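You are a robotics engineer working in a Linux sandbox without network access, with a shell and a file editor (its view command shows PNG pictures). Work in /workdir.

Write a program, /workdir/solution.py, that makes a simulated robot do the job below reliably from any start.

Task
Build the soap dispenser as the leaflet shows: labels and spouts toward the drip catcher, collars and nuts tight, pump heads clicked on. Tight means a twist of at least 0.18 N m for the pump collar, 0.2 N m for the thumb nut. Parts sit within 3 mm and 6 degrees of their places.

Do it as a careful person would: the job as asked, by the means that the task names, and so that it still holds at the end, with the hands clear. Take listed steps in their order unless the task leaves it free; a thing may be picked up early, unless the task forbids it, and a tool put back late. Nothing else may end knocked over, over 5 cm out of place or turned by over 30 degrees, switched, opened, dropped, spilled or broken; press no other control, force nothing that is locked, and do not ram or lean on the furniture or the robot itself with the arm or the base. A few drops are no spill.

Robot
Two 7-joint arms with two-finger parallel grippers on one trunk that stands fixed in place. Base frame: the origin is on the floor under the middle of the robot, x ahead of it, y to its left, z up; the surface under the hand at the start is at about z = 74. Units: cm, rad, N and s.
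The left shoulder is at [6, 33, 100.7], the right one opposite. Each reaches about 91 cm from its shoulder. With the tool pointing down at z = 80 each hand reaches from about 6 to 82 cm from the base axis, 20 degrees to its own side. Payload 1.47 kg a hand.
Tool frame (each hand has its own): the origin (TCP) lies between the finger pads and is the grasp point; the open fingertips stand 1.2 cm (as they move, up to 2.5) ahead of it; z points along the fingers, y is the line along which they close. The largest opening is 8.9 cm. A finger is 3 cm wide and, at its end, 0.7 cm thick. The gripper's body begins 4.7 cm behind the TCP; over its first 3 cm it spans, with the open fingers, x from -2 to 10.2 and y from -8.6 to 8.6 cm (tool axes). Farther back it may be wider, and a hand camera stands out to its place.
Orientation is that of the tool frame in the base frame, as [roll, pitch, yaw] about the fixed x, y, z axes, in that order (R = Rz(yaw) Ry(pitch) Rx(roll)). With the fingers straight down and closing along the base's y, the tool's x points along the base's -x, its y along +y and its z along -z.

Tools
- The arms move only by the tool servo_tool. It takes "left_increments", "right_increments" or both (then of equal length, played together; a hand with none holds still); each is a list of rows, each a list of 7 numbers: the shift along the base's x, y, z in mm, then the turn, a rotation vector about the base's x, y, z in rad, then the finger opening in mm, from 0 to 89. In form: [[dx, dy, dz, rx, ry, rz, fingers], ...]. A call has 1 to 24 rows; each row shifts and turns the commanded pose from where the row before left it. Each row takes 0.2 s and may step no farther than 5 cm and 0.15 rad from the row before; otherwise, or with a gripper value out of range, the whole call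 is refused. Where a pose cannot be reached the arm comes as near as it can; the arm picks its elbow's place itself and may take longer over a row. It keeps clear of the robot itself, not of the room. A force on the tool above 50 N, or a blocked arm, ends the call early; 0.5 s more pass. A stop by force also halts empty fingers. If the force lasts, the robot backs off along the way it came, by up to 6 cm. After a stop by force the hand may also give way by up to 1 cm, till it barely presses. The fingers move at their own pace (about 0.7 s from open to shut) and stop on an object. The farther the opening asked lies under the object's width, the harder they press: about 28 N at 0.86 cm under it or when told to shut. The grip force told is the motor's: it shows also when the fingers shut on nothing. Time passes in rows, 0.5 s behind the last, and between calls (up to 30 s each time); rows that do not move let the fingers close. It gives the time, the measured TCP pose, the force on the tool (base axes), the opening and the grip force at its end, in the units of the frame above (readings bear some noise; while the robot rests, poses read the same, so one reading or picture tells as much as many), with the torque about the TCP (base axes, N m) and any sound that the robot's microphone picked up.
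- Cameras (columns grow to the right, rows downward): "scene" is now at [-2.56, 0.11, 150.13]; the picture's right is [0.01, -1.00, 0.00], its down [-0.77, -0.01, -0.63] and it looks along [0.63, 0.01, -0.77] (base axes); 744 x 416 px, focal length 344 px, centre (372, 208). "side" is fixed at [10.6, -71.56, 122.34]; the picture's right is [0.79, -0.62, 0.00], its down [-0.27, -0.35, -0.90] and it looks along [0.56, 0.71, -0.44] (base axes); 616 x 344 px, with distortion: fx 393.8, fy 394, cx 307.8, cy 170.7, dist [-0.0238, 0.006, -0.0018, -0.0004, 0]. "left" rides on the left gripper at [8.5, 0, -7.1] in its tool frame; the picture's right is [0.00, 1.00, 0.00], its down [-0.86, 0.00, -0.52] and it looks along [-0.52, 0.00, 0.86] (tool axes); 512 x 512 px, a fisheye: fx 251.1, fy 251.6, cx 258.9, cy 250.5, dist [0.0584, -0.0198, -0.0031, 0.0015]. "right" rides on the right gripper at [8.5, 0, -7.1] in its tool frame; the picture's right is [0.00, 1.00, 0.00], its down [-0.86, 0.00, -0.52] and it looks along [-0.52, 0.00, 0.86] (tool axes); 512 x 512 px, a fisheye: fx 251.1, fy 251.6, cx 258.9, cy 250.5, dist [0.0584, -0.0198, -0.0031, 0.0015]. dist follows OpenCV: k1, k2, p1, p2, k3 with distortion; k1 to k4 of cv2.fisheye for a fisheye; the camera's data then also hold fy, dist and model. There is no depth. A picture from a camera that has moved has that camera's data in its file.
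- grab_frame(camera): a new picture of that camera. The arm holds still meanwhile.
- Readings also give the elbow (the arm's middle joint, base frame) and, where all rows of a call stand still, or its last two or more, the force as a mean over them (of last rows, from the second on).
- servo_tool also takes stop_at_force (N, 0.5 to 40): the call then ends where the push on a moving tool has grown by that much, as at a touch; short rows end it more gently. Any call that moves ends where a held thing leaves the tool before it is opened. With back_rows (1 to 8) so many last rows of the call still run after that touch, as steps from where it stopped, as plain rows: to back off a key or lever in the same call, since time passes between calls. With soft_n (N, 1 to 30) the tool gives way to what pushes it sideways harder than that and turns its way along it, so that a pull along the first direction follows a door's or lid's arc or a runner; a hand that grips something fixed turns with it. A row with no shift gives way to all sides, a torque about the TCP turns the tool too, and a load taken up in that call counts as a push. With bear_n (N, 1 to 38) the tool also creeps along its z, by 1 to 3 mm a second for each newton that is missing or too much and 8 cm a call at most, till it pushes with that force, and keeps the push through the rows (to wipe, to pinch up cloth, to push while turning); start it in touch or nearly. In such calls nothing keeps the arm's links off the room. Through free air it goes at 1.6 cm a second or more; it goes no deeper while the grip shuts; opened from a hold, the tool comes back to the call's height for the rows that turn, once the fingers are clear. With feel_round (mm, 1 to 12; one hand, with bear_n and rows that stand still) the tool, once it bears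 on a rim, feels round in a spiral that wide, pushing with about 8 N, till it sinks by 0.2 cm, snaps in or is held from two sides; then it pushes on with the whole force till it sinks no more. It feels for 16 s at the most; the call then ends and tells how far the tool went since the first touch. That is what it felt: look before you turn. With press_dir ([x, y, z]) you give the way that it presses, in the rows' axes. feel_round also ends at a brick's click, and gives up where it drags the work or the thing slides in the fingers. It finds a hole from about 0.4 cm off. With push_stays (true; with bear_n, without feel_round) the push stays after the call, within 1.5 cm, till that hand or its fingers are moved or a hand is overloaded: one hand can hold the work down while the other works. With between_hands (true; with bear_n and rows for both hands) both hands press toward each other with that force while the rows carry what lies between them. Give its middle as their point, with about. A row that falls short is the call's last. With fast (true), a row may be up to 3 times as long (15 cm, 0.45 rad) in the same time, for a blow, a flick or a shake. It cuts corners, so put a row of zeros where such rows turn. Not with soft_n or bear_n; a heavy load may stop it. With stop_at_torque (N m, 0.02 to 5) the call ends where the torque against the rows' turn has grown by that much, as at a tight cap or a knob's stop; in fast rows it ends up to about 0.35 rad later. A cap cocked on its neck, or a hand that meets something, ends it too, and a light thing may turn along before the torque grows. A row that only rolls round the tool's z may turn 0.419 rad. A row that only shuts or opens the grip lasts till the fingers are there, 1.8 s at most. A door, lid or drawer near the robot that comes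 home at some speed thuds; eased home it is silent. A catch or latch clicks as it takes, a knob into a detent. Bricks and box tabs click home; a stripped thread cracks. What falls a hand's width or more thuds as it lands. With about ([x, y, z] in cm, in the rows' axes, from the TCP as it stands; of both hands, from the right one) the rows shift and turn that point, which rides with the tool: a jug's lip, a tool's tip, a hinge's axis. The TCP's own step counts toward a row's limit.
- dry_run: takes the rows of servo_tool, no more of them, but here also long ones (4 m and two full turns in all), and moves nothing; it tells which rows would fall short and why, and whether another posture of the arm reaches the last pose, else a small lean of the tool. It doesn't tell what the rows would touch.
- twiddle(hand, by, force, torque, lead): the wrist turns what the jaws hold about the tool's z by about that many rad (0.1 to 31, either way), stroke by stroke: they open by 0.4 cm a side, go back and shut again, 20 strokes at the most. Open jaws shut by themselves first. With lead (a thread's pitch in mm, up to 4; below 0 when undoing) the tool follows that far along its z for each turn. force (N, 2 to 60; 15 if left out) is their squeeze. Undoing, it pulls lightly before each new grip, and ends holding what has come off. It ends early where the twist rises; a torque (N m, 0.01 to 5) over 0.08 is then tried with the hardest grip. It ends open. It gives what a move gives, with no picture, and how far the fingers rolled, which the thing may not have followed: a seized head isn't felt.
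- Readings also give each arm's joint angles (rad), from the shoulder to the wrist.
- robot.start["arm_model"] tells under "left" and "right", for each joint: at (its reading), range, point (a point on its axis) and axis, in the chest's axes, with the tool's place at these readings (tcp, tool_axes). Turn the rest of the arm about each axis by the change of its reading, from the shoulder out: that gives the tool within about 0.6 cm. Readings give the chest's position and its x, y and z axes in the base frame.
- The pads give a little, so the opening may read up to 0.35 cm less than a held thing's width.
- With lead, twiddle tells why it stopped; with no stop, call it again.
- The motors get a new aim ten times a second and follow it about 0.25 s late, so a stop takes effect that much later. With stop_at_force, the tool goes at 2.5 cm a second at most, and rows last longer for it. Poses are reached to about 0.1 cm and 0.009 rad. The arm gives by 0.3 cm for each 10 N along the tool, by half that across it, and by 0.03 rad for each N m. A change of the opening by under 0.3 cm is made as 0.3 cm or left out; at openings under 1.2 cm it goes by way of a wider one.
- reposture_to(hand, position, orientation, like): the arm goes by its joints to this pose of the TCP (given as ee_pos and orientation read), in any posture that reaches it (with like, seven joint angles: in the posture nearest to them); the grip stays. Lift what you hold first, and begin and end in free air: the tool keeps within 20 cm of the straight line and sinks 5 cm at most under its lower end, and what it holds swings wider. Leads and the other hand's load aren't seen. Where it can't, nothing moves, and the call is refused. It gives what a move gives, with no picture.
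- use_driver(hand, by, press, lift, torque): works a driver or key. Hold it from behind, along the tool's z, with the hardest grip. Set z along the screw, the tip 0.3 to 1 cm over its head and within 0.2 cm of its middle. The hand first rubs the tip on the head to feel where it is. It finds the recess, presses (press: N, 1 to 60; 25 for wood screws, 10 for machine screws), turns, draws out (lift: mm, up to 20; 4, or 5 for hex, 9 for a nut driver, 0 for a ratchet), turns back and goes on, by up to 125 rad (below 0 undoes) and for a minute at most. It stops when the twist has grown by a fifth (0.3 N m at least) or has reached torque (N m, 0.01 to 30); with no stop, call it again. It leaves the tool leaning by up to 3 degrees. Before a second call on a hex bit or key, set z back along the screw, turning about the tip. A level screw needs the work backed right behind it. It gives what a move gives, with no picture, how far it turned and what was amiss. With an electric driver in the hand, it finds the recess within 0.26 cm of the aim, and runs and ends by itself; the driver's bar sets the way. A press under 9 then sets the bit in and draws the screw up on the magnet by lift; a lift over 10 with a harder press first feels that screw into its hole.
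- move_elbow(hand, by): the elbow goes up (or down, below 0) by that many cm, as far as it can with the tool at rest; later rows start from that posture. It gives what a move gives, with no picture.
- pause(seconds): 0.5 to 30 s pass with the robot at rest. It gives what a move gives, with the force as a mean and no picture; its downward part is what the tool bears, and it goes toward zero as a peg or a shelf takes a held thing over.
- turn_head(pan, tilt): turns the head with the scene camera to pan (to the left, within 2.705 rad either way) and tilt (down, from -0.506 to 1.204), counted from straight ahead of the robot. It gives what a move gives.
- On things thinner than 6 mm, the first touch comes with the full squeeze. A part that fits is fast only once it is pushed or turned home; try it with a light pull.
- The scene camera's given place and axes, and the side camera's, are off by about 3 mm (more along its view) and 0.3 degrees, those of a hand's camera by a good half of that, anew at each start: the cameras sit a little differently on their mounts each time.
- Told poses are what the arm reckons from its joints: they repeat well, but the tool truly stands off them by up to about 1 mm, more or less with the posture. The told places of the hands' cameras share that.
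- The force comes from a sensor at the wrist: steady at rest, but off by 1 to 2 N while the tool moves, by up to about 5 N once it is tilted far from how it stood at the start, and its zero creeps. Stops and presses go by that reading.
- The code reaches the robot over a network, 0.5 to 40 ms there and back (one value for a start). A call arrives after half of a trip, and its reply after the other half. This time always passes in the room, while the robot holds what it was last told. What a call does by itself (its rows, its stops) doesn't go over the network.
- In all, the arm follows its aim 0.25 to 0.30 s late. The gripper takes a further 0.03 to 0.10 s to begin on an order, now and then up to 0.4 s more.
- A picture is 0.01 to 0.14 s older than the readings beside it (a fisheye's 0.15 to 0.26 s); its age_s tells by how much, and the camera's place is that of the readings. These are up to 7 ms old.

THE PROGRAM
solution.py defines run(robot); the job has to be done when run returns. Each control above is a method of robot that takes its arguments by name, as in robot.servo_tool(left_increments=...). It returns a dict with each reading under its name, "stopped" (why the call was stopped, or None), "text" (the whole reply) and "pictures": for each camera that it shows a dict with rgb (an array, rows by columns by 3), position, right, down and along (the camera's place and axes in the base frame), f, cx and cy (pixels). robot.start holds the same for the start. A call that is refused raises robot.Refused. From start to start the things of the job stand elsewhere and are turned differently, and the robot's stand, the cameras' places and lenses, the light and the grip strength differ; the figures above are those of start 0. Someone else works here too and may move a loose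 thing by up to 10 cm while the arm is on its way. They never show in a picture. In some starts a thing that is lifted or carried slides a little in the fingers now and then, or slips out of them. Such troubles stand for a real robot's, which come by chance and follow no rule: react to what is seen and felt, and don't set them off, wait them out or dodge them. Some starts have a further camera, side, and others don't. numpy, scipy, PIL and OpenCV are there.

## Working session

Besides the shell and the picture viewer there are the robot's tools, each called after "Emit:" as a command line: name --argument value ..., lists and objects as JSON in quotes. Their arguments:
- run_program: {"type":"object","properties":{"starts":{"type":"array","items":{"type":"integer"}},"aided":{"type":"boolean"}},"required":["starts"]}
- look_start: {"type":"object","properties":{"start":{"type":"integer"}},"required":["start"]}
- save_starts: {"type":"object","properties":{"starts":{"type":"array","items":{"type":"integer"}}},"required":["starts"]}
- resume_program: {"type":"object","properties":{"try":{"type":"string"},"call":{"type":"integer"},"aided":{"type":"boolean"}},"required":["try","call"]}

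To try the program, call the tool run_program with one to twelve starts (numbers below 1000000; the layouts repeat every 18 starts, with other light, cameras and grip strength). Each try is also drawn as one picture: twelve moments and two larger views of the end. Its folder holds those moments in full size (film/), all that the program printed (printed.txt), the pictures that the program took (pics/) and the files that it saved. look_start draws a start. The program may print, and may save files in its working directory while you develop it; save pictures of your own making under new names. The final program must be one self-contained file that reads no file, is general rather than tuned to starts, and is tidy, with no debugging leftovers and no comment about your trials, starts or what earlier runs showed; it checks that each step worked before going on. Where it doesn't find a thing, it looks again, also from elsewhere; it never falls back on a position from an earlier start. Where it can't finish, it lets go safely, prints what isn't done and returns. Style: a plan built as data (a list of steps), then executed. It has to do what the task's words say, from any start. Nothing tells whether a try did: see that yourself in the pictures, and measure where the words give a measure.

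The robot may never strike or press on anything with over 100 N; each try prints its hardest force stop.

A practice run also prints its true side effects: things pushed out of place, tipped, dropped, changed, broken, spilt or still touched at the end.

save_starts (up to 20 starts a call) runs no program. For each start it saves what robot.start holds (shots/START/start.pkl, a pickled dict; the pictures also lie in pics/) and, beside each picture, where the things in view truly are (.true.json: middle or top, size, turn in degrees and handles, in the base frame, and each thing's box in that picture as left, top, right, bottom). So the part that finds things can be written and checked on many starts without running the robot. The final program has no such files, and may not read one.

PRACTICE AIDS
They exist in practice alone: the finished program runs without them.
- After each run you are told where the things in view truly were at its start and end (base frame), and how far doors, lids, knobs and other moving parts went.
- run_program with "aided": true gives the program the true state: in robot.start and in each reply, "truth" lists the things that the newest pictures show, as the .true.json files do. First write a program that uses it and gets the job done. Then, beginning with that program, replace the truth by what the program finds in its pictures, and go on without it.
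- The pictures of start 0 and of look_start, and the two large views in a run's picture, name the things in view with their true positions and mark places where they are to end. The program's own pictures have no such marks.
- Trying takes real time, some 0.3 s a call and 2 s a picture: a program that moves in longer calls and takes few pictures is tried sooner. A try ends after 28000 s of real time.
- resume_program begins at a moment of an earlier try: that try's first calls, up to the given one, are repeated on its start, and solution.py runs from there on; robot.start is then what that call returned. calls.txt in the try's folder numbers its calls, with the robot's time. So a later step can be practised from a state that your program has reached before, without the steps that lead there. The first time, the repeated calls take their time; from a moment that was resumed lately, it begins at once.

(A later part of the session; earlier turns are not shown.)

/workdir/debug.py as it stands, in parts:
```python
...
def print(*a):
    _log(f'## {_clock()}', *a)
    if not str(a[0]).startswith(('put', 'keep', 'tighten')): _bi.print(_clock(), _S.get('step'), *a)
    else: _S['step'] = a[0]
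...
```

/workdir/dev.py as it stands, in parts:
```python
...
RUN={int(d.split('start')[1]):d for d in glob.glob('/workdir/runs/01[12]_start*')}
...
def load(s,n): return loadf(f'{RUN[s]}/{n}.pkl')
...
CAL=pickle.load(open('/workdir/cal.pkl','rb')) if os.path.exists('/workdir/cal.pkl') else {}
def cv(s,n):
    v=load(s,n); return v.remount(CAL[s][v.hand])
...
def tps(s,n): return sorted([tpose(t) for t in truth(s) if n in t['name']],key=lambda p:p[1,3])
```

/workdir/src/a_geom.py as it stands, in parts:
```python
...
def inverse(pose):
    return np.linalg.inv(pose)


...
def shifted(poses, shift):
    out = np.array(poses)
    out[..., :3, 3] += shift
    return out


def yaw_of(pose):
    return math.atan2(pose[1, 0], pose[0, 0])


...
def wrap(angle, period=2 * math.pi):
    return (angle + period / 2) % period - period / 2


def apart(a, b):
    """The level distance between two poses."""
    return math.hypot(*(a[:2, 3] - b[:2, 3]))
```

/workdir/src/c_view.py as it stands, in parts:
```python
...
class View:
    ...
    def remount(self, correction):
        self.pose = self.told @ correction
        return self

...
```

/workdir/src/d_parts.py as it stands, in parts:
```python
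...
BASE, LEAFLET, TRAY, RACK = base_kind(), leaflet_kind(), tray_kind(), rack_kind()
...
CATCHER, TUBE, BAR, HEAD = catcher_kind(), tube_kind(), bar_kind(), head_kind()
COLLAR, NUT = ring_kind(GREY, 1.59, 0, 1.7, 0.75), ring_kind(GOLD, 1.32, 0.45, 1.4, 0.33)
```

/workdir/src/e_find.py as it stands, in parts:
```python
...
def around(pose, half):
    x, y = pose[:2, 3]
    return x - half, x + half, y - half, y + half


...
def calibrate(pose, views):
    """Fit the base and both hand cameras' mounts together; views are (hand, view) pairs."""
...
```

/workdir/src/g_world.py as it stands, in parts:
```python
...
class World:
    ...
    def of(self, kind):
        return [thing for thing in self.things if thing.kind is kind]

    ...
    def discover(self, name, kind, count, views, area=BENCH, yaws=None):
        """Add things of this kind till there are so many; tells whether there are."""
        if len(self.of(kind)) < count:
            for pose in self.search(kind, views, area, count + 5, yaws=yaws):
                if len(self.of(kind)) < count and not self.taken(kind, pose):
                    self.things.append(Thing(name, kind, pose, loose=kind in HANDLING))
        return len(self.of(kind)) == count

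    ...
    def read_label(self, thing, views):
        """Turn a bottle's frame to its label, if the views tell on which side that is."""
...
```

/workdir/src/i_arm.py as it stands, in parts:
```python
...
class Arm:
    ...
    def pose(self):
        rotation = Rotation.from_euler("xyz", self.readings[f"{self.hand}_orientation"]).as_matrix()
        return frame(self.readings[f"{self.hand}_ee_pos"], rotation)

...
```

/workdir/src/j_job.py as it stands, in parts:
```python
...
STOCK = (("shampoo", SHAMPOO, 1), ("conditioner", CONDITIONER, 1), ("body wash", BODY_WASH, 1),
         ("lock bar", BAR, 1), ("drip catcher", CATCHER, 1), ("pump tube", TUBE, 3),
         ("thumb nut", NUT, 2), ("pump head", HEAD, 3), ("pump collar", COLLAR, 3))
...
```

```bash
cd /workdir && cat src/i_arm.py src/k_main.py debug.py dev.py
```

```text
# ---------------------------------------------------------------- moving the arms

class Setback(Exception):
    """Something didn't go as meant; the step may be tried again."""


class Dropped(Setback):
    pass


class Arm:
    def __init__(self, robot, hand, readings):
        self.robot, self.hand, self.readings = robot, hand, readings
        self.mount = np.eye(4)
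        self.aim, self.opening = self.pose, min(self.width, WIDE_OPEN)

    @property
    def pose(self):
        rotation = Rotation.from_euler("xyz", self.readings[f"{self.hand}_orientation"]).as_matrix()
        return frame(self.readings[f"{self.hand}_ee_pos"], rotation)

    @property
    def width(self):
        return self.readings[f"{self.hand}_grip_width"]

    @property
    def state(self):
        roll = SIDE[self.hand] * self.readings[f"{self.hand}_joint angles"][6]
        return tool_state(self.aim, outward(self.hand, self.aim[:3, 3]) + roll)

    def note(self, reply):
        self.readings.update({key: value for key, value in reply.items() if key != "pictures"})
        return reply

    def play(self, poses, **options):
        """Play one row for each pose. Tells whether a touch that was asked for ended them."""
        self.heard = ""
        while poses:
            batch, poses = poses[:24], poses[24:]
            rows = [[*map(float, 10 * (new[:3, 3] - old[:3, 3])), *map(float, turn_between(new, old)),
                     10.0 * self.opening] for old, new in zip([self.aim, *batch], batch)]
            reply = self.note(self.robot.servo_tool(**{f"{self.hand}_increments": rows}, **options))
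            self.heard += str(reply.get("heard", ""))
            short = "out of reach" in reply["text"]
            self.aim = self.pose if reply["stopped"] or short or "bear_n" in options else batch[-1]
            if "left the tool" in str(reply["stopped"]):
                raise Dropped("it slipped out of the fingers")
            if "as much as was asked" in str(reply["stopped"]):
                return True
            if reply["stopped"] or short:
                raise Setback(reply["stopped"] or "the arm fell short")
        return False

    def follow(self, states, pace=3.5):
        """Go straight from each tool state to the next, easing in and out, and come to rest."""
        poses, state = [], self.state
        for end in states:
            span = max(np.linalg.norm(end[:3] - state[:3]) / pace, np.abs(end[3:] - state[3:]).sum() / 0.13)
            if span > 1e-3:
                steps = np.ones(math.ceil(span) + 1)
                steps[[0, -1]] = 0.5
                poses += [drawn_in(self.hand, tool_pose(state + share * (end - state)))
                          for share in np.cumsum(steps) / steps.sum()]
                poses.append(poses[-1])
            state = end
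        poses += 2 * (poses[-1:] or [self.aim])
        self.play(subdivided(self.aim, poses))
        if np.linalg.norm(self.pose[:3, 3] - self.aim[:3, 3]) < 0.3:
            self.aim = blend(self.aim, self.pose, 0.35)

    def glide(self, *poses, pace=2.5):
        self.follow([tool_state(pose, self.state[3]) for pose in poses], pace)

    def rise(self, height, pace=2.5):
        self.glide(shifted(self.aim, height * UP), pace=pace)

    def lower(self, goal, force, beyond=0.0):
        """Go gently to the goal and so far beyond, unless touching. Gives how far over the goal it ended."""
        way = max(self.aim[2, 3] - goal[2, 3], 0.1)
        left = np.r_[np.arange(way - 0.5, 1.0, -0.5), np.arange(min(way, 1.0), -beyond, -0.15), -beyond]
        self.play([shifted(blend(goal, self.aim, max(z, 0) / way), min(z, 0) * UP) for z in left],
                  stop_at_force=force)
        return self.pose[2, 3] - goal[2, 3]

    def press(self, force, rows=6, **options):
        self.play([self.aim] * rows, bear_n=force, press_dir=[0, 0, -1], **options)

    def grip(self, opening):
        self.opening = opening
        self.play([self.aim] * 3)

    def twiddle(self, **options):
        """Gives how far the fingers rolled and why they stopped."""
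        reply = self.note(self.robot.twiddle(hand=self.hand, **options))
        self.aim, self.opening = self.pose, self.width
        return float(reply.get("fingers rolled", 0)), reply["stopped"] or ""

    def look(self):
        picture = self.robot.grab_frame(camera=self.hand)["pictures"][self.hand]
        return View(picture, self.pose, self.width).remount(self.mount)


def blend(first, second, share):
    return moved(first, share * np.r_[second[:3, 3] - first[:3, 3], turn_between(second, first)])


def subdivided(start, poses):
    """The poses, with more between them wherever a step is too long for one row."""
    out = []
    for old, new in zip([start, *poses], poses):
        count = math.ceil(max(np.linalg.norm(new[:3, 3] - old[:3, 3]) / 4.8,
                              np.linalg.norm(turn_between(new, old)) / 0.145, 1))
        out += [blend(old, new, k / count) for k in range(1, count)] + [new]
    return out


# ---------------------------------------------------------------- the plan

@dataclass(frozen=True)
class Step:
    title: str
    action: object
    arguments: tuple


def make_plan():
    """The leaflet's steps in their order. The base, its first, already stands on the table."""
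    rows = (("shampoo", SHAMPOO, PITCH), ("conditioner", CONDITIONER, 0.0), ("body wash", BODY_WASH, -PITCH))
    catcher = Place("drip catcher", CATCHER, WELL_X, 0, POCKET_FLOOR)
    bottles = [Place(f"{name} bottle", kind, 0, y, POCKET_FLOOR) for name, kind, y in rows]
    tubes = [Place(f"{name} tube", TUBE, 0, y, 2.7, bottle) for (name, _, y), bottle in zip(rows, bottles)]
    collars = [Place(f"{name} collar", COLLAR, 0, y, 11.6, tube, sink=0.6, lead=0.3, torque=0.25)
               for (name, _, y), tube in zip(rows, tubes)]
    bar = Place("lock bar", BAR, 0, 0, 10.55)
    nuts = [Place(f"{side} thumb nut", NUT, 0, SIDE[side] * POST_Y, 12.0, sink=0.6, lead=0.1, torque=0.28)
            for side in ("right", "left")]
    heads = [Place(f"{name} head", HEAD, 0, y, 15.5, tube, sink=0.55, push=22)
             for (name, _, y), tube in zip(rows, tubes)]
    places = [catcher, *bottles, *tubes, *collars, bar, *nuts, *heads]

    plan = [Step(f"keep the {place.name} in reach", Builder.keep_in_reach, (place, places[:places.index(place)]))
            for place in (bar, *bottles[1:])]
    for place in places:
        plan.append(Step(f"put the {place.name} in place", Builder.put, (place,)))
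        if place.torque:
            plan.append(Step(f"tighten the {place.name}", Builder.tighten, (place,)))
    return plan


def run(robot):
    builder, plan, done = Builder(robot), make_plan(), 0
    try:
        builder.survey()
        for step in plan:
            print(step.title)
            builder.persist(lambda: step.action(builder, *step.arguments))
            done += 1
    except (Setback, robot.Refused) as error:
        print(f"Stopped: {error}")
    builder.stand_clear()
    print("The dispenser is built." if done == len(plan) else
          "Not done: " + "; ".join(step.title for step in plan[done:]))


# ================= DEBUG ADD-ON =================
import pickle as _pk, time as _tm, traceback as _tb, builtins as _bi
np.set_printoptions(precision=2, suppress=True, linewidth=200)
_LOG = open('log.txt', 'w'); _S = dict(n=0, truth=None, b=None, calls=0)
_KN = {v: k for k, v in list(globals().items()) if isinstance(v, Kind)}
def _log(*a): _bi.print(*a, file=_LOG, flush=True)
def _clock(): return _S['b'].arms['left'].readings['clock'] if _S['b'] else 0
def print(*a):
    _log(f'## {_clock()}', *a)
    if not str(a[0]).startswith(('put', 'keep', 'tighten')): _bi.print(_clock(), _S.get('step'), *a)
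    else: _S['step'] = a[0]
def _fp(p): return f'({p[0,3]:.2f},{p[1,3]:.2f},{p[2,3]:.2f} y{math.degrees(yaw_of(p)):.1f} t{math.degrees(math.acos(min(1,abs(p[2,2])))):.1f})'
class _Robot:
    def __init__(s, r): s._r = r; s.start = r.start; s.Refused = r.Refused
    def __getattr__(s, name):
        def call(**k):
            rep = getattr(s._r, name)(**k); _S['calls'] += 1
            if name == 'grab_frame':
                _S['truth'] = rep.get('truth'); _S['n'] += 1; b = _S['b']; pic = rep['pictures'][k['camera']]
                arm = b.arms.get(k['camera'])
                _pk.dump(dict(pic={**pic, 'rgb': cv2.imencode('.png', np.asarray(pic['rgb']))[1]}, tool=arm and arm.pose, width=arm and arm.width, mount=arm and arm.mount, truth=rep.get('truth'),
                              things=[(t.name, _KN[t.kind], t.pose, t.loose, t.sure) for t in b.world.things],
                              hold=b.hold and (b.hold.thing.name, b.hold.pose, b.hold.sight)), open(f'v{_S["n"]:03d}.pkl', 'wb'))
                _log(f'[{_S["calls"]}] look v{_S["n"]:03d} {k["camera"]}')
            elif name != 'turn_head':
                h = k.get('hand') or ('left' if 'left_increments' in k else 'right'); rows = k.get(h + '_increments', [])
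                f = lambda v: ','.join(f'{x:g}' for x in v)
                st = tool_state(frame(rep[h + '_ee_pos'], Rotation.from_euler('xyz', rep[h + '_orientation']).as_matrix()), 0)
                extra = [l[:150] for l in rep['text'].split('\n') if not l.startswith(('left_', 'right_', 'chest', 'head pan', 'clock', 'left joints', 'right joints', 'stops so far'))]
                extra = [l.replace("the force on the tool changed by as much as was asked", 'TOUCH').split('; the commanded')[0] for l in extra]
                j = rep[h + '_joint angles']
                _log(f'[{_S["calls"]}] {rep["clock"]} {h[0]} {name[:5]} n{len(rows)}', {a: b for a, b in k.items() if 'incr' not in a and a not in ('hand', 'press_dir')} or '', 'p', f(rep[h + '_ee_pos']), 'a', f(np.degrees(st[3:]).round(1)),
                     'F', f(rep[h + '_ft_force']), 'w', rep[h + '_grip_width'], 'j', f(np.round(j[4:], 1)), 'e', round(rep[h + '_elbow'][2]), *extra)
            return rep
        return call
def _true(thing):
    T = [t for t in _S['truth'] or [] if thing.name.split()[-1] in t['name']]
    if not T: return ''
    t = min(T, key=lambda t: math.hypot(t['centre'][0] - thing.pose[0, 3], t['centre'][1] - thing.pose[1, 3]))
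    return f"TRUE {t['centre'][:2]} z{t['foot_top_z']} y{(t['yaw'] + 270) % 360 - 180} t{t['tilt']}"
def _wrap(owner, name, after):
    old = getattr(owner, name) if owner else globals()[name]
    def new(*a, **k):
        t = _tm.process_time(); out = old(*a, **k); after(out, _tm.process_time() - t, *a, **k); return out
    setattr(owner, name, new) if owner else globals().__setitem__(name, new)
_wrap(None, 'examine', lambda o, t, kind, *a: _S.__setitem__('ex', o))
_wrap(World, 'pin', lambda o, t, w, th, v: _log(f'   pin {th.name} {o} m{_S["ex"][0]:.2f} s{_S["ex"][1]:.2f}', _fp(_S['ex'][2]), _true(th)))
_wrap(World, 'refind', lambda o, t, w, th, *a: _log(f'   refind {th.name} {o}', _fp(th.pose), _true(th)))
_wrap(World, 'read_label', lambda o, t, w, th, *a: _log(f'   label {th.name} {o}', _fp(th.pose), _true(th)))
_wrap(World, 'discover', lambda o, t, w, n, kind, *a, **k: _log(f'   discover {n} {o} {t:.1f}s', *[_fp(x.pose) for x in w.of(kind)]))
_wrap(Builder, 'confirm', lambda o, t, b, th, v: _log(f'   confirm {th.name} m{_S["ex"][0]:.2f} s{_S["ex"][1]:.2f}', _fp(th.pose), '->', _fp(o), _true(th)))
_wrap(Planner, 'toward', lambda o, t, p, g: _log(f'   plan {p.thing.name} {t:.1f}s', o and (round(o.cost, 2), o.hand, o.last, _fp(o.goal), np.degrees(tool_state(p.thing.pose @ o.grasp, 0)[3:5]).round(), np.degrees(tool_state(o.goal @ o.grasp, 0)[3:5]).round())))
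_wrap(None, 'calibrate', lambda o, t, *a: _log('   calibrate', _fp(o[0]), *[(h, m[:3, 3], Rotation.from_matrix(m[:3, :3]).as_rotvec() * 1000) for h, m in o[1].items()]))
def _gauged(o, t, kind, view, guess):
    d = inverse(guess) @ o
    _log('   gauge', _KN[kind], 'm%.2f s%.2f' % merit(kind, view.tool @ o, view), 'tool shift', apply(o @ inverse(guess), (0, 0, 1.5)) - (0, 0, 1.5), 'rot', np.degrees(Rotation.from_matrix(d[:3, :3]).as_rotvec()))
_wrap(None, 'gauge', _gauged)
_fs = Builder.follow_slide
def _fs2(b, view):
    old = b.hold.pose; _fs(b, view); _log('   held', b.hold.thing.name, 'SLID' if b.hold.pose is not old else '', _fp(b.hold.thing.pose), _true(b.hold.thing))
Builder.follow_slide = _fs2
_wrap(Arm, 'lower', lambda o, t, a, g, *r: _log(f'   lower over {o:.2f} goal', g[:3, 3]))
_bi0 = Builder.__init__
def _init(b, robot): _bi0(b, robot); _S['b'] = b
Builder.__init__ = _init
_run = run
def run(robot):
    try: _run(_Robot(robot))
    except Exception:
        _log(_tb.format_exc()); raise
    _bi.print('cpu', round(_tm.process_time()))
import glob,pickle,os,sys,time
exec(''.join(open(f).read() for f in sorted(glob.glob('/workdir/src/[a-k]_*.py'))))
np.set_printoptions(precision=3,suppress=True,linewidth=200)
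RUN={int(d.split('start')[1]):d for d in glob.glob('/workdir/runs/01[12]_start*')}
def loadf(f):
    d=pickle.load(open(f,'rb')); s=d['state']; p=d['pic']
    if p.get('model')!='fisheye': v=View(p); v.hand='scene'
    else:
        h=min(('left','right'),key=lambda h:np.linalg.norm(np.array(p['position'])-s[h+'_ee_pos']))
        v=View(p,frame(s[h+'_ee_pos'],Rotation.from_euler('xyz',s[h+'_orientation']).as_matrix()),s[h+'_grip_width']); v.hand=h
    v.truth=d.get('truth'); v.name=os.path.basename(f)[:-4]
    return v
def load(s,n): return loadf(f'{RUN[s]}/{n}.pkl')
def truth(s): return pickle.load(open(RUN[s]+'/all_truth.pkl','rb'))
def tile(ims,cols,out):
    h=max(i.shape[0] for i in ims); w=max(i.shape[1] for i in ims)
    W=np.zeros(((len(ims)+cols-1)//cols*h,cols*w,3),np.uint8)
    for k,i in enumerate(ims): W[k//cols*h:k//cols*h+i.shape[0],k%cols*w:k%cols*w+i.shape[1]]=i
    cv2.imwrite(out,W)
def draw(v,shape,pose,size=380,text='',gain=1,pad=10):
    E=shape.edges(apply(inverse(pose),v.eye)); uv=v.project(apply(pose,E[:,:3]))
    c=(uv.min(0)+uv.max(0))/2; half=(uv.max(0)-uv.min(0)).max()/2+pad; sc=size/2/half
    M=np.array([[sc,0,size/2-sc*c[0]],[0,sc,size/2-sc*c[1]]])
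    im=np.ascontiguousarray(np.clip(cv2.warpAffine(v.rgb*gain,M,(size,size),flags=cv2.INTER_CUBIC),0,255).astype(np.uint8)[:,:,::-1])
    for p,ok in zip(uv,v.sample(v.clear,uv)): cv2.circle(im,tuple(((M@[*p,1])*16).astype(int)),20,(0,0,255) if ok>.99 else (255,0,0),-1,cv2.LINE_AA,4)
    cv2.putText(im,text or v.name,(3,14),0,0.5,(0,255,255),1)
    return im
CAL=pickle.load(open('/workdir/cal.pkl','rb')) if os.path.exists('/workdir/cal.pkl') else {}
def cv(s,n):
    v=load(s,n); return v.remount(CAL[s][v.hand])
def tpose(t):
    x,y,_=t['centre']; z=t['foot_top_z'][0]; yaw=rad(t['yaw']+90)
    if 'head' in t['name']: x,y=x+2*math.cos(yaw),y+2*math.sin(yaw)
    return upright(x,y,z,yaw)
def tps(s,n): return sorted([tpose(t) for t in truth(s) if n in t['name']],key=lambda p:p[1,3])
```

```bash
cd /workdir && cat src/j_job.py
```

```text
# ---------------------------------------------------------------- doing the work

@dataclass(frozen=True)
class Place:
    """Where a part's foot first comes to rest, in the frame of the dispenser's base."""
    name: str
    kind: Kind
    x: float
    y: float
    z: float
    on: "Place" = None         # the part it goes onto, if not the base
    sink: float = 0.0          # how much lower it sits once screwed or clicked home
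    lead: float = 0.0          # its thread's pitch
    torque: float = 0.0
    push: float = 0.0


@dataclass
class Hold:
    """A thing in a hand: its pose in the tool frame, and how the hand's camera first saw it there."""
    arm: Arm
    thing: Thing
    pose: np.ndarray
    sight: np.ndarray
    origin: np.ndarray


STOCK = (("shampoo", SHAMPOO, 1), ("conditioner", CONDITIONER, 1), ("body wash", BODY_WASH, 1),
         ("lock bar", BAR, 1), ("drip catcher", CATCHER, 1), ("pump tube", TUBE, 3),
         ("thumb nut", NUT, 2), ("pump head", HEAD, 3), ("pump collar", COLLAR, 3))
STATIONS = (("left", 68, 34), ("left", 44, 12), ("right", 60, -30), ("right", 68, -2))
MORE_STATIONS = (("right", 42, -10), ("right", 45, -45), ("right", 75, -35),
                 ("left", 76, 12), ("left", 76, 48), ("left", 46, 46))
CAMERA = np.array([8.5, 0.0, -7.1])
ATTEMPTS = 8


def gauge(kind, view, guess):
    """The pose in the tool frame at which the hand's camera sees the thing it holds."""
    pose, tool = view.tool @ guess, view.tool
    across = tool[:3, 1]
    axes = [across, np.cross(across, pose[:3, 2]), pose[:3, 2]][:3 if kind.period else 2]
    twists = np.array([*(np.r_[axis, 0, 0, 0] for axis in tool[:3, :3].T),
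                       *(np.r_[np.cross(axis, pose[:3, 3] - tool[:3, 3]), axis] for axis in axes)])
    spread = (0.4, 0.05, 0.4, 0.1, 0.03, 0.08)[:len(twists)]
    return inverse(tool) @ fit(kind.shape, pose, [view], twists, spread, (10, 6, 4, 2.5, 2))


class Builder:
    def __init__(self, robot):
        self.robot, self.world = robot, World()
        readings = {key: value for key, value in robot.start.items() if key != "pictures"}
        self.arms = {hand: Arm(robot, hand, readings) for hand in HANDS}
        self.active = self.hold = self.base = None
        self.built = {}

    # ---- getting about

    def travel(self, arm, goal):
        skin, things = hand_skin(round(max(arm.opening, arm.width), 1)), self.world.things
        if self.hold:
            skin = np.vstack([skin, apply(self.hold.pose, self.hold.thing.kind.shape.skin)])
            things = self.world.others(self.hold.thing)
        states = route(arm.hand, arm.state, tool_state(goal, easy_heading(arm.hand, goal[:3, 3])), skin, things)
        if states is None:
            raise Setback("no clear way there")
        arm.follow(states, 3.0 if self.hold else 4.0)

    def park(self, arm):
        arm.opening = WIDE_OPEN if arm.aim[2, 3] > 95 else arm.opening
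        self.travel(arm, tool_pose((42, 46 * SIDE[arm.hand], 106, 0, rad(15), 0)))

    def use(self, hand):
        if self.active not in (None, self.arms[hand]):
            self.park(self.active)
        self.active = self.arms[hand]
        return self.active

    def nearer_hand(self, point):
        return min(HANDS, key=lambda hand: np.linalg.norm(point[:2] - SHOULDER[hand][:2])
                   - (8 if self.arms[hand] is self.active else 0))

    # ---- looking

    def peek(self, eye, hand=None, swing=0.0):
        """A picture from as near to this point as the hand gets with room to spare."""
        arm = self.use(hand or self.nearer_hand(eye))
        reach = np.linalg.norm(eye[:2] - SHOULDER[arm.hand][:2])
        lean = 0.0 if swing else np.interp(reach, (35, 60, 80), np.radians((12, 26, 32)))
        pose = tool_pose((0, 0, 0, outward(arm.hand, eye) + swing, lean, 0))
        pose = drawn_in(arm.hand, shifted(pose, eye - pose[:3, :3] @ CAMERA))
        while gaps(apply(pose, hand_skin(WIDE_OPEN)), self.world.things).min() < 2:
            pose = drawn_in(arm.hand, shifted(pose, (-1, 0, 1)))
        self.travel(arm, pose)
        if arm.opening < WIDE_OPEN:
            arm.grip(WIDE_OPEN)
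        return arm.look()

    def look_round(self, stations):
        return [(hand, self.peek(np.array([x, y, 114.0]), hand)) for hand, x, y in stations]

    def survey(self):
        """Find the base, true up the hands' cameras on it, and find all the parts."""
        for arm in self.arms.values():
            arm.opening = WIDE_OPEN
            arm.glide(frame((45, 36 * SIDE[arm.hand], 106), arm.aim[:3, :3]), pace=4)
            self.park(arm)
        self.robot.turn_head(pan=0.05, tilt=0.88)
        scene = View(self.robot.grab_frame(camera="scene")["pictures"]["scene"])
        seen = [(hand, arm.look()) for hand, arm in self.arms.items()] + self.look_round(STATIONS)
        world, stations = self.world, list(MORE_STATIONS)

        def discover(name, kind, count, area=BENCH, yaws=None):
            while not world.discover(name, kind, count, [scene, *(view for _, view in seen)], area, yaws):
                if not stations:
                    return False
                seen.extend(self.look_round([stations.pop(0) for _ in range(3)]))
            return True

        facing_robot = np.radians(np.arange(-45, 45.1, 1.5))
        if not discover("base", BASE, 1, yaws=facing_robot):
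            raise Setback("the base isn't to be seen")
        self.base = world.of(BASE)[0]
        discover("leaflet", LEAFLET, 1, around(shifted(self.base.pose, (22, 0, 0)), 22), facing_robot)
        close = [(hand, self.peek(apply(self.base.pose, (-3.5, 0, height)) + out * heading(
                     outward(hand, self.base.pose[:3, 3]) + swing), hand, swing))
                 for hand in ("right", "left")
                 for swing, out, height in ((0, 0, 30), (rad(-75), 0, 26), (rad(75), 0, 26))]
        self.base.pose, mounts = calibrate(self.base.pose, close)
        seen += close
        for hand, view in seen:
            self.arms[hand].mount = mounts[hand]
            view.remount(mounts[hand])
        discover("tray", TRAY, 1)
        for name, kind, count in STOCK:
            if kind in (NUT, HEAD, COLLAR) and world.of(TRAY):
                world.discover(name, kind, count, [view for _, view in seen], around(world.of(TRAY)[0].pose, 15))
            if not discover(name, kind, count):
                raise Setback(f"a {name} isn't to be seen")
        first, last = max(((a.pose, b.pose) for a in world.of(TUBE) for b in world.of(TUBE)), key=lambda p: apart(*p))
        middle, row = (first + last)[:3, 3] / 2, (first - last)[:3, 3]
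        world.things.append(Thing("rack", RACK, upright(*middle[:2], TABLE, bearing(row) + math.pi / 2), False))
        for kind in BOTTLES:
            world.read_label(world.of(kind)[0], [scene, *(view for _, view in seen)])

    def seek(self, thing):
        """Look for a thing that isn't where it was: over that place, round about it, then everywhere."""
        views, spot = [], thing.pose[:3, 3]
        for dx, dy in ((-2, 0), (-6, 13), (-6, -13)):
            views.append(self.peek(np.array([spot[0] + dx, spot[1] + dy, TABLE + 33])))
            if self.world.refind(thing, views, around(thing.pose, 17)):
                return
        views += [view for _, view in self.look_round(STATIONS + MORE_STATIONS)]
        if not self.world.refind(thing, views, BENCH):
            raise Setback(f"the {thing.name} isn't to be seen")

    def find_label(self, thing):
        """Look at a bottle's sides, the nearest first, till it is plain which has the label."""
        hand, views = self.nearer_hand(thing.pose[:3, 3]), []
        eyes = apply(thing.pose, [16 * heading(side * math.pi / 2) + 27 * UP for side in range(4)])
        for eye in sorted(eyes, key=lambda eye: eye[0]):
            views.append(self.peek(eye, hand))
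            self.world.pin(thing, views[-1])
            if self.world.read_label(thing, views):
                return
        thing.sure = not thing.loose
        raise Setback(f"the label of the {thing.name} isn't to be seen")

    def confirm(self, thing, view):
        """Make sure that a thing stands where it was put, looking twice more if need be."""
        for dx, dy in ((-6, 0), (-3, 7), (None, None)):
            mark, _, pose = examine(thing.kind, thing.pose, self.world.screened(view, thing.kind, thing.pose, thing))
            if mark > 0.4 and apart(pose, thing.pose) < 0.8:
                return pose
            if dx is not None:
                view = self.peek(thing.pose[:3, 3] + (dx, dy, thing.kind.shape.height + 17))
        thing.sure = False
        raise Setback(f"the {thing.name} didn't stay where it was put")

    # ---- picking up and setting down

    def pick(self, thing, leg):
        arm, handling, planned = self.use(leg.hand), HANDLING[thing.kind], thing.pose
        arm.opening = handling.opening
        self.travel(arm, shifted(planned @ leg.grasp, HOVER * UP))
        view = arm.look()
        thing.sure = self.world.pin(thing, view)
        self.world.watch(view, thing)
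        tool = thing.pose @ leg.grasp
        if not thing.sure or apart(thing.pose, planned) > 1 or np.isinf(
                crowding(tool, HOVER, handling.opening, self.world.others(thing))):
            raise Setback("things have moved")
        arm.glide(shifted(tool, (HOVER - 1) * UP))
        thing.sure = False
        if arm.lower(tool, 6) > 0.35:
            raise Setback("the fingers met something on the way down")
        arm.grip(0)
        if abs(arm.width - handling.width) > 0.2:
            raise Setback("the fingers didn't shut on it")
        view, expected = arm.look(), thing.pose
        if not self.world.pin(thing, view) or apart(thing.pose, expected) > 0.8:
            thing.sure = False
            raise Setback("it doesn't sit right in the fingers")
        pose = inverse(arm.pose) @ thing.pose
        self.hold = Hold(arm, thing, pose, gauge(thing.kind, view, pose), thing.pose)
        arm.rise(HOVER, pace=1.5)

    def follow_slide(self, view):
        """Take note if the held thing has slid in the fingers since the last look."""
        hold, shape = self.hold, self.hold.thing.kind.shape
        sight = gauge(hold.thing.kind, view, hold.sight)
        edges = shape.edges(apply(inverse(view.tool @ sight), view.eye))[:, :3]
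        shift = view.project(apply(view.tool @ sight, edges)) - view.project(apply(view.tool @ hold.sight, edges))
        if np.sqrt((shift ** 2).sum(1).mean()) > 1.5:
            hold.pose, hold.sight = sight @ inverse(hold.sight) @ hold.pose, sight
        hold.thing.pose = view.tool @ hold.pose

    def stand_off(self, entry):
        """A pose near the entry from which the camera sees the seat past the held thing."""
        hold, handling = self.hold, HANDLING[self.hold.thing.kind]
        skin = np.vstack([hand_skin(handling.width), apply(hold.pose, hold.thing.kind.shape.skin)])
        back = -handling.standoff * heading(tool_state(entry, 0)[3])
        for shift in (back, back + 2 * UP, back / 2, back + 5 * UP):
            pose = shifted(entry, shift)
            if (np.isfinite(strain(hold.arm.hand, pose))
                    and gaps(apply(pose, skin), self.world.others(hold.thing)).min() > 1):
                return pose
        return entry

    def set_down(self, goal, height, bed=None):
        """Bring the held thing down from this height onto its goal, which lies on the bed if one is given."""
        hold, arm, handling = self.hold, self.hold.arm, HANDLING[self.hold.thing.kind]
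        for _ in range(3):
            self.travel(arm, self.stand_off(shifted(goal @ inverse(hold.pose), height * UP)))
            view, seat = arm.look(), goal
            self.follow_slide(view)
            if bed:
                seen = self.world.screened(view, bed.kind, bed.pose, bed)
                spread = (0.15, 0.15, 0.004)[:len(bed.kind.twists)]
                seat = fit(bed.kind.shape, bed.pose, [seen], bed.kind.twists, spread) @ inverse(bed.pose) @ goal
            tool = seat @ inverse(hold.pose)
            self.travel(arm, shifted(tool, height * UP))
            over = arm.lower(tool, 5, 0.9)
            if over > handling.slack and bed:
                arm.press(8, 3, feel_round=3)
                over = arm.lower(shifted(arm.pose, (tool[2, 3] - arm.pose[2, 3]) * UP), 4, 0.3)
            if -0.6 < over <= handling.slack:
                return
            arm.rise(height - over)
        raise Setback(f"the {hold.thing.name} doesn't go down to its seat")

    def let_go(self, pose):
        """Open the hand, lift it clear and see that the thing stays at the pose."""
        arm, thing = self.hold.arm, self.hold.thing
        self.hold, thing.pose = None, pose
        arm.grip(HANDLING[thing.kind].opening)
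        self.back_off(arm)
        return self.confirm(thing, arm.look())

    def back_off(self, arm):
        arm.glide(shifted(arm.aim, 2 * UP), leaned_out(arm.hand, shifted(arm.aim, HOVER * UP)), pace=2)

    def move_aside(self, thing, leg):
        self.pick(thing, leg)
        self.set_down(leg.goal, 4)
        thing.pose = self.let_go(leg.goal)

    def recover(self, setback):
        """Leave the hand empty and clear, ready for another go."""
        hold, arm = self.hold, self.active
        if hold and isinstance(setback, Dropped):
            self.hold, hold.thing.sure = None, False
            hold.thing.pose = upright(*(arm.pose @ hold.pose)[:2, 3], TABLE)
        elif hold:
            self.set_down(hold.origin, HOVER)
            hold.thing.pose = self.let_go(hold.origin)
            return
        if arm and arm.opening == 0:
            arm.grip(arm.width + 1.5)
        if arm and gaps(apply(arm.aim, hand_skin(round(arm.opening, 1))), self.world.things).min() < 2:
            self.back_off(arm)

    def persist(self, action):
        """Repeat the action till it says that it is done, recovering from each setback."""
        setback = None
        for _ in range(ATTEMPTS):
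            try:
                if setback:
                    self.recover(setback)
                setback = None
                if action():
                    return
            except Setback as error:
                print(f"  again: {error}")
                setback = error
        raise setback or Setback("too many attempts")

    # ---- the steps

    def goal(self, place):
        return self.base.pose @ upright(place.x, place.y, place.z)

    def loose_parts(self, kind):
        for thing in self.world.things:
            if thing.loose and not thing.sure:
                self.seek(thing)
        parts = [thing for thing in self.world.of(kind) if thing.loose]
        for thing in parts:
            if kind in BOTTLES and not thing.faced:
                self.find_label(thing)
        return parts

    def make_room(self, thing):
        """Set aside the nearest loose thing that can be moved."""
        near = [other for other in self.world.others(thing)
                if other.loose and apart(other.pose, thing.pose) < thing.radius + other.radius + 10]
        for other in sorted(near, key=lambda other: gaps(apply(thing.pose, thing.kind.shape.skin), [other])[1:].min()
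                            + 0.1 * apart(other.pose, thing.pose)):
            leg = Planner(other, self.world.others(other)).aside()
            if leg:
                return self.move_aside(other, leg)
        raise Setback(f"no hand gets at the {thing.name}")

    def keep_in_reach(self, place, earlier):
        """Set a part aside now if the earlier places, once filled, would shut it in."""
        thing = self.loose_parts(place.kind)[0]
        then = [other for other in self.world.others(thing) if other.kind not in {p.kind for p in earlier}]
        then += [Thing(p.name, p.kind, self.goal(p)) for p in earlier]
        if Planner(thing, then).toward(self.goal(place)):
            return True
        leg = Planner(thing, self.world.others(thing)).aside()
        if leg:
            self.move_aside(thing, leg)
        else:
            self.make_room(thing)
        return False

    def put(self, place):
        """Move a part one leg toward its place; tells whether it is there."""
        goal, parts = self.goal(place), self.loose_parts(place.kind)
        legs = [(Planner(thing, self.world.others(thing)).toward(goal), thing) for thing in parts]
        if not any(leg for leg, _ in legs):
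            self.make_room(parts[0])
            return False
        leg, thing = min((option for option in legs if option[0]), key=lambda option: option[0].cost)
        if not leg.last:
            self.move_aside(thing, leg)
            return False
        self.pick(thing, leg)
        self.set_down(leg.goal, HANDLING[thing.kind].entry, self.built.get(place.on, self.base))
        if place.push:
            self.click_on(place)
        seen = self.let_go(shifted(leg.goal, -place.sink * UP) if place.push else leg.goal)
        if thing.kind in BOTTLES:
            thing.faced = False
            self.find_label(thing)
            seen, thing.pose = thing.pose, thing.pose if abs(wrap(yaw_of(thing.pose) - yaw_of(goal))) > 0.5 else goal
        if thing.kind.period and abs(wrap(yaw_of(seen) - yaw_of(leg.goal))) > rad(5):
            thing.pose = seen
            raise Setback(f"the {thing.name} is turned the wrong way")
        thing.loose, self.built[place] = False, thing
        return True

    def click_on(self, place):
        arm, home = self.hold.arm, self.goal(place)[2, 3] - place.sink
        for force in (place.push, place.push + 6):
            arm.press(force)
            if "snap" in arm.heard or "click" in arm.heard or (arm.pose @ self.hold.pose)[2, 3] < home + 0.1:
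                return
        raise Setback(f"the {place.name} doesn't click on")

    def tighten(self, place):
        """Screw down a part that rests on its thread, till the twist asked for."""
        thing, handling = self.built[place], HANDLING[place.kind]
        tips = thing.pose[:3, 3] + handling.tips * UP + 0.1 * UP

        def over(hand, yaw, depth):
            pose = leaned_out(hand, tool_pose((*tips + fingertip(handling.width) * UP - depth * UP, yaw, 0, 0)))
            return shifted(pose, np.r_[tips[:2] - apply(pose, (0, 0, fingertip(handling.width) - 0.6))[:2], 0])

        hand = min(HANDS, key=lambda hand: over(hand, 0, 0)[2, 2] - 1e-5 * (self.arms[hand] is self.active))
        arm, yaw = self.use(hand), outward(hand, tips)
        arm.opening = handling.opening
        self.travel(arm, over(hand, yaw, -HOVER))
        tips[:2] = self.confirm(thing, arm.look())[:2, 3]
        arm.opening = handling.opening
        self.travel(arm, over(hand, yaw, -4))
        if arm.lower(over(hand, yaw, 0), 6) > 0.35:
            raise Setback("the fingers met something on the way down")
        needed, rolled = 2 * math.pi * place.sink / place.lead, 0.0
        while rolled < 2 * needed:
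            more, why = arm.twiddle(by=needed / 5, lead=10 * place.lead, torque=place.torque)
            rolled += more
            if why:
                break
            arm.glide(over(hand, arm.state[3], place.sink * min(1.0, rolled / needed)), pace=0.5)
        self.back_off(arm)
        if "torque" not in why:
            raise Setback(f"the {place.name} doesn't come tight: {why or 'it turns freely'}")
        thing.pose = shifted(self.goal(place), -place.sink * UP)
        self.confirm(thing, arm.look())
        return True

    def stand_clear(self):
        """Put down what is held, as well as can be, and take both hands away."""
        for action in (lambda: self.recover(Setback()), lambda: self.active and self.park(self.active)):
            try:
                action()
            except (Setback, self.robot.Refused) as error:
                print(f"  while clearing: {error}")
                if self.hold:
                    arm, self.hold = self.hold.arm, None
                    arm.lower(shifted(arm.aim, (TABLE + 2 - arm.aim[2, 3]) * UP), 4)
                    arm.grip(arm.width + 1.5)
                    self.back_off(arm)
```

```bash
cd /workdir && cat tab.py && cat > t9.py <<'EOF'
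from dev import *
starts=[int(a) for a in sys.argv[1:]] or sorted(RUN)
NAMES={'shampoo':'shampoo','conditioner':'conditioner','body wash':'body','lock bar':'bar','drip catcher':'catcher','pump tube':'tube','thumb nut':'nut','pump head':'head','pump collar':'collar'}
for s in starts:
    t0=time.time()
    scene=load(s,'s_scene'); views=[cv(s,n) for n in ('s_l0','s_l1','s_l2','s_r0','s_r1','s_r2')]
    close=[(v.hand,v) for v in (load(s,f'c_{h}{i}') for h in 'rl' for i in range(3))]
    w=World(); fr=np.radians(np.arange(-45,45.1,1.5))
    print('start',s, w.discover('base',BASE,1,[scene,*views],yaws=fr))
    b=w.of(BASE)[0]
    print(' leaflet',w.discover('leaflet',LEAFLET,1,[scene,*views],around(shifted(b.pose,(22,0,0)),22),fr), [x.pose[:2,3] for x in w.of(LEAFLET)])
    b.pose,m=calibrate(b.pose,close); print(' base',b.pose[:2,3],math.degrees(yaw_of(b.pose)),[ (inverse(CAL[s][h])@m[h])[:3,3] for h in m])
    allv=[scene,*views,*(v.remount(m[h]) for h,v in close)]
    print(' tray',w.discover('tray',TRAY,1,allv))
    for name,kind,count in STOCK:
        if kind in (NUT,HEAD,COLLAR): w.discover(name,kind,count,allv[1:],around(w.of(TRAY)[0].pose,15))
        ok=w.discover(name,kind,count,allv)
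        T=tps(s,NAMES[name])
        out=[]
        for th in w.of(kind):
            p=min(T,key=lambda p:apart(p,th.pose)); 
            e=f'{apart(p,th.pose):.2f}'
            if kind in BOTTLES:
                e+=f' faced {w.read_label(th,allv)} {math.degrees(wrap(yaw_of(th.pose)-yaw_of(p))):.0f}'
            elif kind.period: e+=f' {math.degrees(wrap(yaw_of(th.pose)-yaw_of(p),kind.period)):.1f}'
            out.append(e)
        print('  ',name,ok,out)
    print(' time',round(time.time()-t0,1),flush=True)
EOF
(python t9.py 1 2 3 4 5 6 7 8 > o1.txt 2>&1 &) ; OMP_NUM_THREADS=1 python t9.py 9 10 11 14 15 16 17 > o2.txt 2>&1; sleep 20; cat o1.txt o2.txt
```

```text
import json,glob,pickle,sys
import numpy as np
for s in range(18):
    T={}
    for f in glob.glob(f'shots/{s}/pics/*.true.json'):
        for t in json.load(open(f))['things']:
            T[(t['name'],tuple(t['centre']))]=t
    d=pickle.load(open(f'shots/{s}/start.pkl','rb'))
    print('==',s,'L',d['left_ee_pos'],'R',d['right_ee_pos'],'chest',d['chest position'],'head',d['head pan, tilt'],list(d['pictures']), 'f',d['pictures']['scene']['f'],d['pictures']['left']['f'], d['pictures']['left']['rgb'].shape)
    print('  ',' | '.join(f"{k[0].replace(' bottle','').replace('pump ','')} {k[1][0]:.0f},{k[1][1]:.0f},{k[1][2]:.1f} y{t['yaw']:.0f}" for k,t in sorted(T.items())))
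start 1 True
 leaflet True [array([86.201, -9.506])]
 base [65.021 -9.924] 0.1326633815507172 [array([ 0.008, -0.003,  0.033]), array([0.006, 0.011, 0.065])]
 tray True
   shampoo True ['0.05 faced True -2']
   conditioner True ['0.09 faced True 0']
   body wash True ['0.09 faced True -0']
   lock bar True ['0.19 0.0']
   drip catcher True ['0.07 0.1']
   pump tube True ['0.37', '0.31', '0.12']
   thumb nut True ['0.06', '0.02']
   pump head True ['0.11 -0.3', '0.10 -0.6', '0.03 -0.9']
   pump collar True ['0.16', '0.15', '0.10']
 time 32.1
start 2 True
 leaflet True [array([80.173,  0.531])]
 base [64.916 -0.021] -0.09286564235939389 [array([0.028, 0.005, 0.043]), array([ 0.019, -0.017,  0.074])]
 tray True
   shampoo True ['0.18 faced True 1']
   conditioner True ['0.17 faced True -0']
   body wash True ['0.05 faced True 0']
   lock bar True ['0.16 -0.2']
   drip catcher True ['0.13 -0.1']
   pump tube True ['0.27', '0.18', '0.24']
   thumb nut True ['0.21', '0.18']
   pump head True ['0.20 0.3', '0.18 -0.3', '0.15 -0.9']
   pump collar True ['0.14', '0.11', '0.32']
 time 34.3
start 3 True
 leaflet True [array([85.561, -1.461])]
 base [65.006  5.002] -0.13399626871150405 [array([-0.014,  0.007,  0.038]), array([ 0.005, -0.006,  0.03 ])]
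 tray True
   shampoo True ['0.15 faced True -1']
   conditioner True ['0.13 faced True 0']
   body wash True ['0.07 faced True 0']
   lock bar True ['0.15 -0.0']
   drip catcher True ['0.08 0.1']
   pump tube True ['0.09', '0.06', '0.08']
   thumb nut True ['0.07', '0.11']
   pump head True ['0.11 -0.7', '0.16 0.4', '0.12 0.2']
   pump collar True ['0.05', '0.08', '0.05']
 time 30.8
start 4 True
 leaflet True [array([ 83.851, -12.922])]
 base [64.975 -5.02 ] -0.16971173495006225 [array([-0.018,  0.005,  0.02 ]), array([ 0.013, -0.003,  0.054])]
 tray True
   shampoo True ['0.20 faced False -92']
   conditioner True ['0.07 faced True 1']
   body wash True ['0.08 faced False -89']
   lock bar True ['0.22 0.1']
   drip catcher True ['0.20 -0.6']
   pump tube True ['0.19', '0.19', '0.26']
   thumb nut True ['0.11', '0.22']
   pump head True ['0.16 -0.0', '0.14 -0.0', '0.23 -1.5']
   pump collar True ['0.18', '0.08', '0.26']
 time 29.7
start 5 True
 leaflet True [array([84.11 ,  5.267])]
 base [64.905 10.133] 0.09578887984988209 [array([ 0.009, -0.015,  0.055]), array([ 0.018, -0.009,  0.056])]
 tray True
   shampoo True ['0.24 faced True -0']
   conditioner True ['0.22 faced False -179']
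   body wash True ['0.27 faced False 91']
   lock bar True ['0.27 0.1']
   drip catcher True ['0.29 -0.1']
   pump tube True ['0.15', '0.29', '0.21']
   thumb nut True ['0.10', '0.12']
   pump head True ['0.17 0.6', '0.20 0.9', '0.13 0.0']
   pump collar True ['0.12', '0.07', '0.13']
 time 31.8
start 6 True
 leaflet True [array([ 81.823, -16.818])]
 base [64.912 -9.983] -0.021804716892550736 [array([-0.026, -0.018,  0.037]), array([0.003, 0.007, 0.03 ])]
 tray True
   shampoo True ['0.24 faced False -90']
   conditioner True ['0.11 faced True 1']
   body wash True ['0.19 faced True 2']
   lock bar True ['0.14 0.0']
   drip catcher True ['0.10 0.3']
   pump tube True ['0.04', '0.26', '0.36']
   thumb nut True ['0.12', '0.28']
   pump head True ['0.29 0.3', '0.34 -0.2', '0.21 -0.7']
   pump collar True ['0.15', '0.14', '0.14']
 time 34.4
start 7 True
 leaflet True [array([ 88.297, -12.401])]
 base [70.078 -4.937] -0.02992284638152784 [array([ 0.011, -0.034,  0.039]), array([ 0.014, -0.001,  0.06 ])]
 tray True
   shampoo True ['0.20 faced False -91']
   conditioner True ['0.16 faced True 0']
   body wash True ['0.18 faced True 0']
   lock bar True ['0.14 0.5']
   drip catcher True ['0.16 0.4']
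   pump tube True ['0.06', '0.03', '0.05']
   thumb nut True ['0.02', '0.06']
   pump head True ['0.07 0.1', '0.09 -0.4', '0.06 -1.0']
   pump collar True ['0.08', '0.10', '0.02']
 time 32.4
start 9 True
 leaflet True [array([89.252,  3.515])]
 base [69.904  0.035] -0.14710728466167436 [array([ 0.002, -0.023,  0.006]), array([ 0.027, -0.048,  0.041])]
 tray True
   shampoo True ['0.13 faced True 1']
   conditioner True ['0.19 faced True -0']
   body wash True ['0.10 faced True -1']
   lock bar True ['0.23 -0.5']
   drip catcher True ['0.19 -0.3']
   pump tube True ['0.20', '0.16', '0.26']
   thumb nut True ['0.10', '0.17']
   pump head True ['0.15 -0.1', '0.21 -1.0', '0.26 0.0']
   pump collar True ['0.30', '0.32', '0.28']
 time 31.7
start 10 True
 leaflet True [array([84.366, -4.251])]
 base [65.021  5.029] -0.02309612238641428 [array([-0.003, -0.006,  0.064]), array([0.029, 0.002, 0.051])]
 tray True
   shampoo True ['0.05 faced False 180']
   conditioner True ['0.04 faced True 1']
   body wash True ['0.04 faced True 1']
   lock bar True ['0.10 -0.1']
   drip catcher True ['0.03 0.4']
   pump tube True ['0.05', '0.11', '0.17']
   thumb nut True ['0.04', '0.17']
   pump head True ['0.10 0.6', '0.03 -0.7', '0.16 1.2']
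   pump collar True ['0.10', '0.03', '0.06']
 time 29.7
start 11 True
 leaflet True [array([84.717,  3.058])]
 base [65.163  9.968] -0.05313947060119918 [array([-0.025, -0.017,  0.058]), array([ 0.016, -0.01 ,  0.072])]
 tray True
   shampoo True ['0.55 faced True 0']
   conditioner True ['0.42 faced False -91']
   body wash True ['0.15 faced True 0']
   lock bar True ['0.36 -0.3']
   drip catcher True ['0.32 -0.2']
   pump tube True ['0.35', '0.25', '0.23']
   thumb nut True ['0.15', '0.17']
   pump head True ['0.16 0.2', '0.23 0.3', '0.30 -1.3']
   pump collar True ['0.13', '0.34', '0.18']
 time 31.2
start 14 True
 leaflet True [array([80.702, -2.971])]
 base [65.011  0.04 ] -0.04719695015833332 [array([-0.012, -0.002,  0.064]), array([ 0.01 , -0.008,  0.07 ])]
 tray True
   shampoo True ['0.13 faced False 180']
   conditioner True ['0.09 faced False -180']
   body wash True ['0.06 faced True -0']
   lock bar True ['0.07 -0.5']
   drip catcher True ['0.02 -0.2']
   pump tube True ['0.09', '0.05', '0.09']
   thumb nut True ['0.20', '0.29']
   pump head True ['0.10 0.1', '0.05 -1.0', '0.09 0.5']
   pump collar True ['0.07', '0.10', '0.23']
 time 29.4
start 15 True
 leaflet True [array([84.447, -1.038])]
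 base [65.034 -0.069] -0.2205985545166847 [array([-0.02 ,  0.019,  0.025]), array([-0.056, -0.025,  0.024])]
 tray True
   shampoo True ['0.22 faced True -1']
   conditioner True ['0.28 faced False 179']
   body wash True ['0.09 faced True -2']
   lock bar True ['0.07 -0.1']
   drip catcher True ['0.21 0.1']
   pump tube True ['0.28', '0.28', '0.18']
   thumb nut True ['0.18', '0.11']
   pump head True ['0.13 -0.5', '0.09 0.7', '0.04 -1.1']
   pump collar True ['0.10', '0.11', '0.16']
 time 32.2
start 16 True
 leaflet True [array([85.766,  6.773])]
 base [64.879  4.987] 0.20855479344097538 [array([-0.008,  0.009,  0.058]), array([ 0.003, -0.009,  0.069])]
 tray True
   shampoo True ['0.26 faced True -1']
   conditioner True ['0.19 faced True 0']
   body wash True ['0.22 faced False 91']
   lock bar True ['0.10 0.2']
   drip catcher True ['0.13 0.1']
   pump tube True ['0.34', '0.11', '0.18']
   thumb nut True ['0.19', '0.20']
   pump head True ['0.18 0.6', '0.23 0.6', '0.22 -0.0']
   pump collar True ['0.03', '0.02', '0.17']
 time 35.0
start 17 True
 leaflet True [array([ 86.35 , -11.069])]
 base [69.905  0.02 ] 0.0015357962288203278 [array([ 0.014, -0.003,  0.058]), array([ 0.016, -0.   ,  0.066])]
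 tray True
   shampoo True ['0.10 faced False 179']
   conditioner True ['0.18 faced False -91']
   body wash True ['0.37 faced True 1']
   lock bar True ['0.16 0.3']
   drip catcher True ['0.16 -0.2']
   pump tube True ['0.07', '0.19', '0.23']
   thumb nut True ['0.25', '0.26']
   pump head True ['0.16 0.0', '0.18 -0.6', '0.25 0.4']
   pump collar True ['0.19', '0.11', '0.14']
 time 32.7
```

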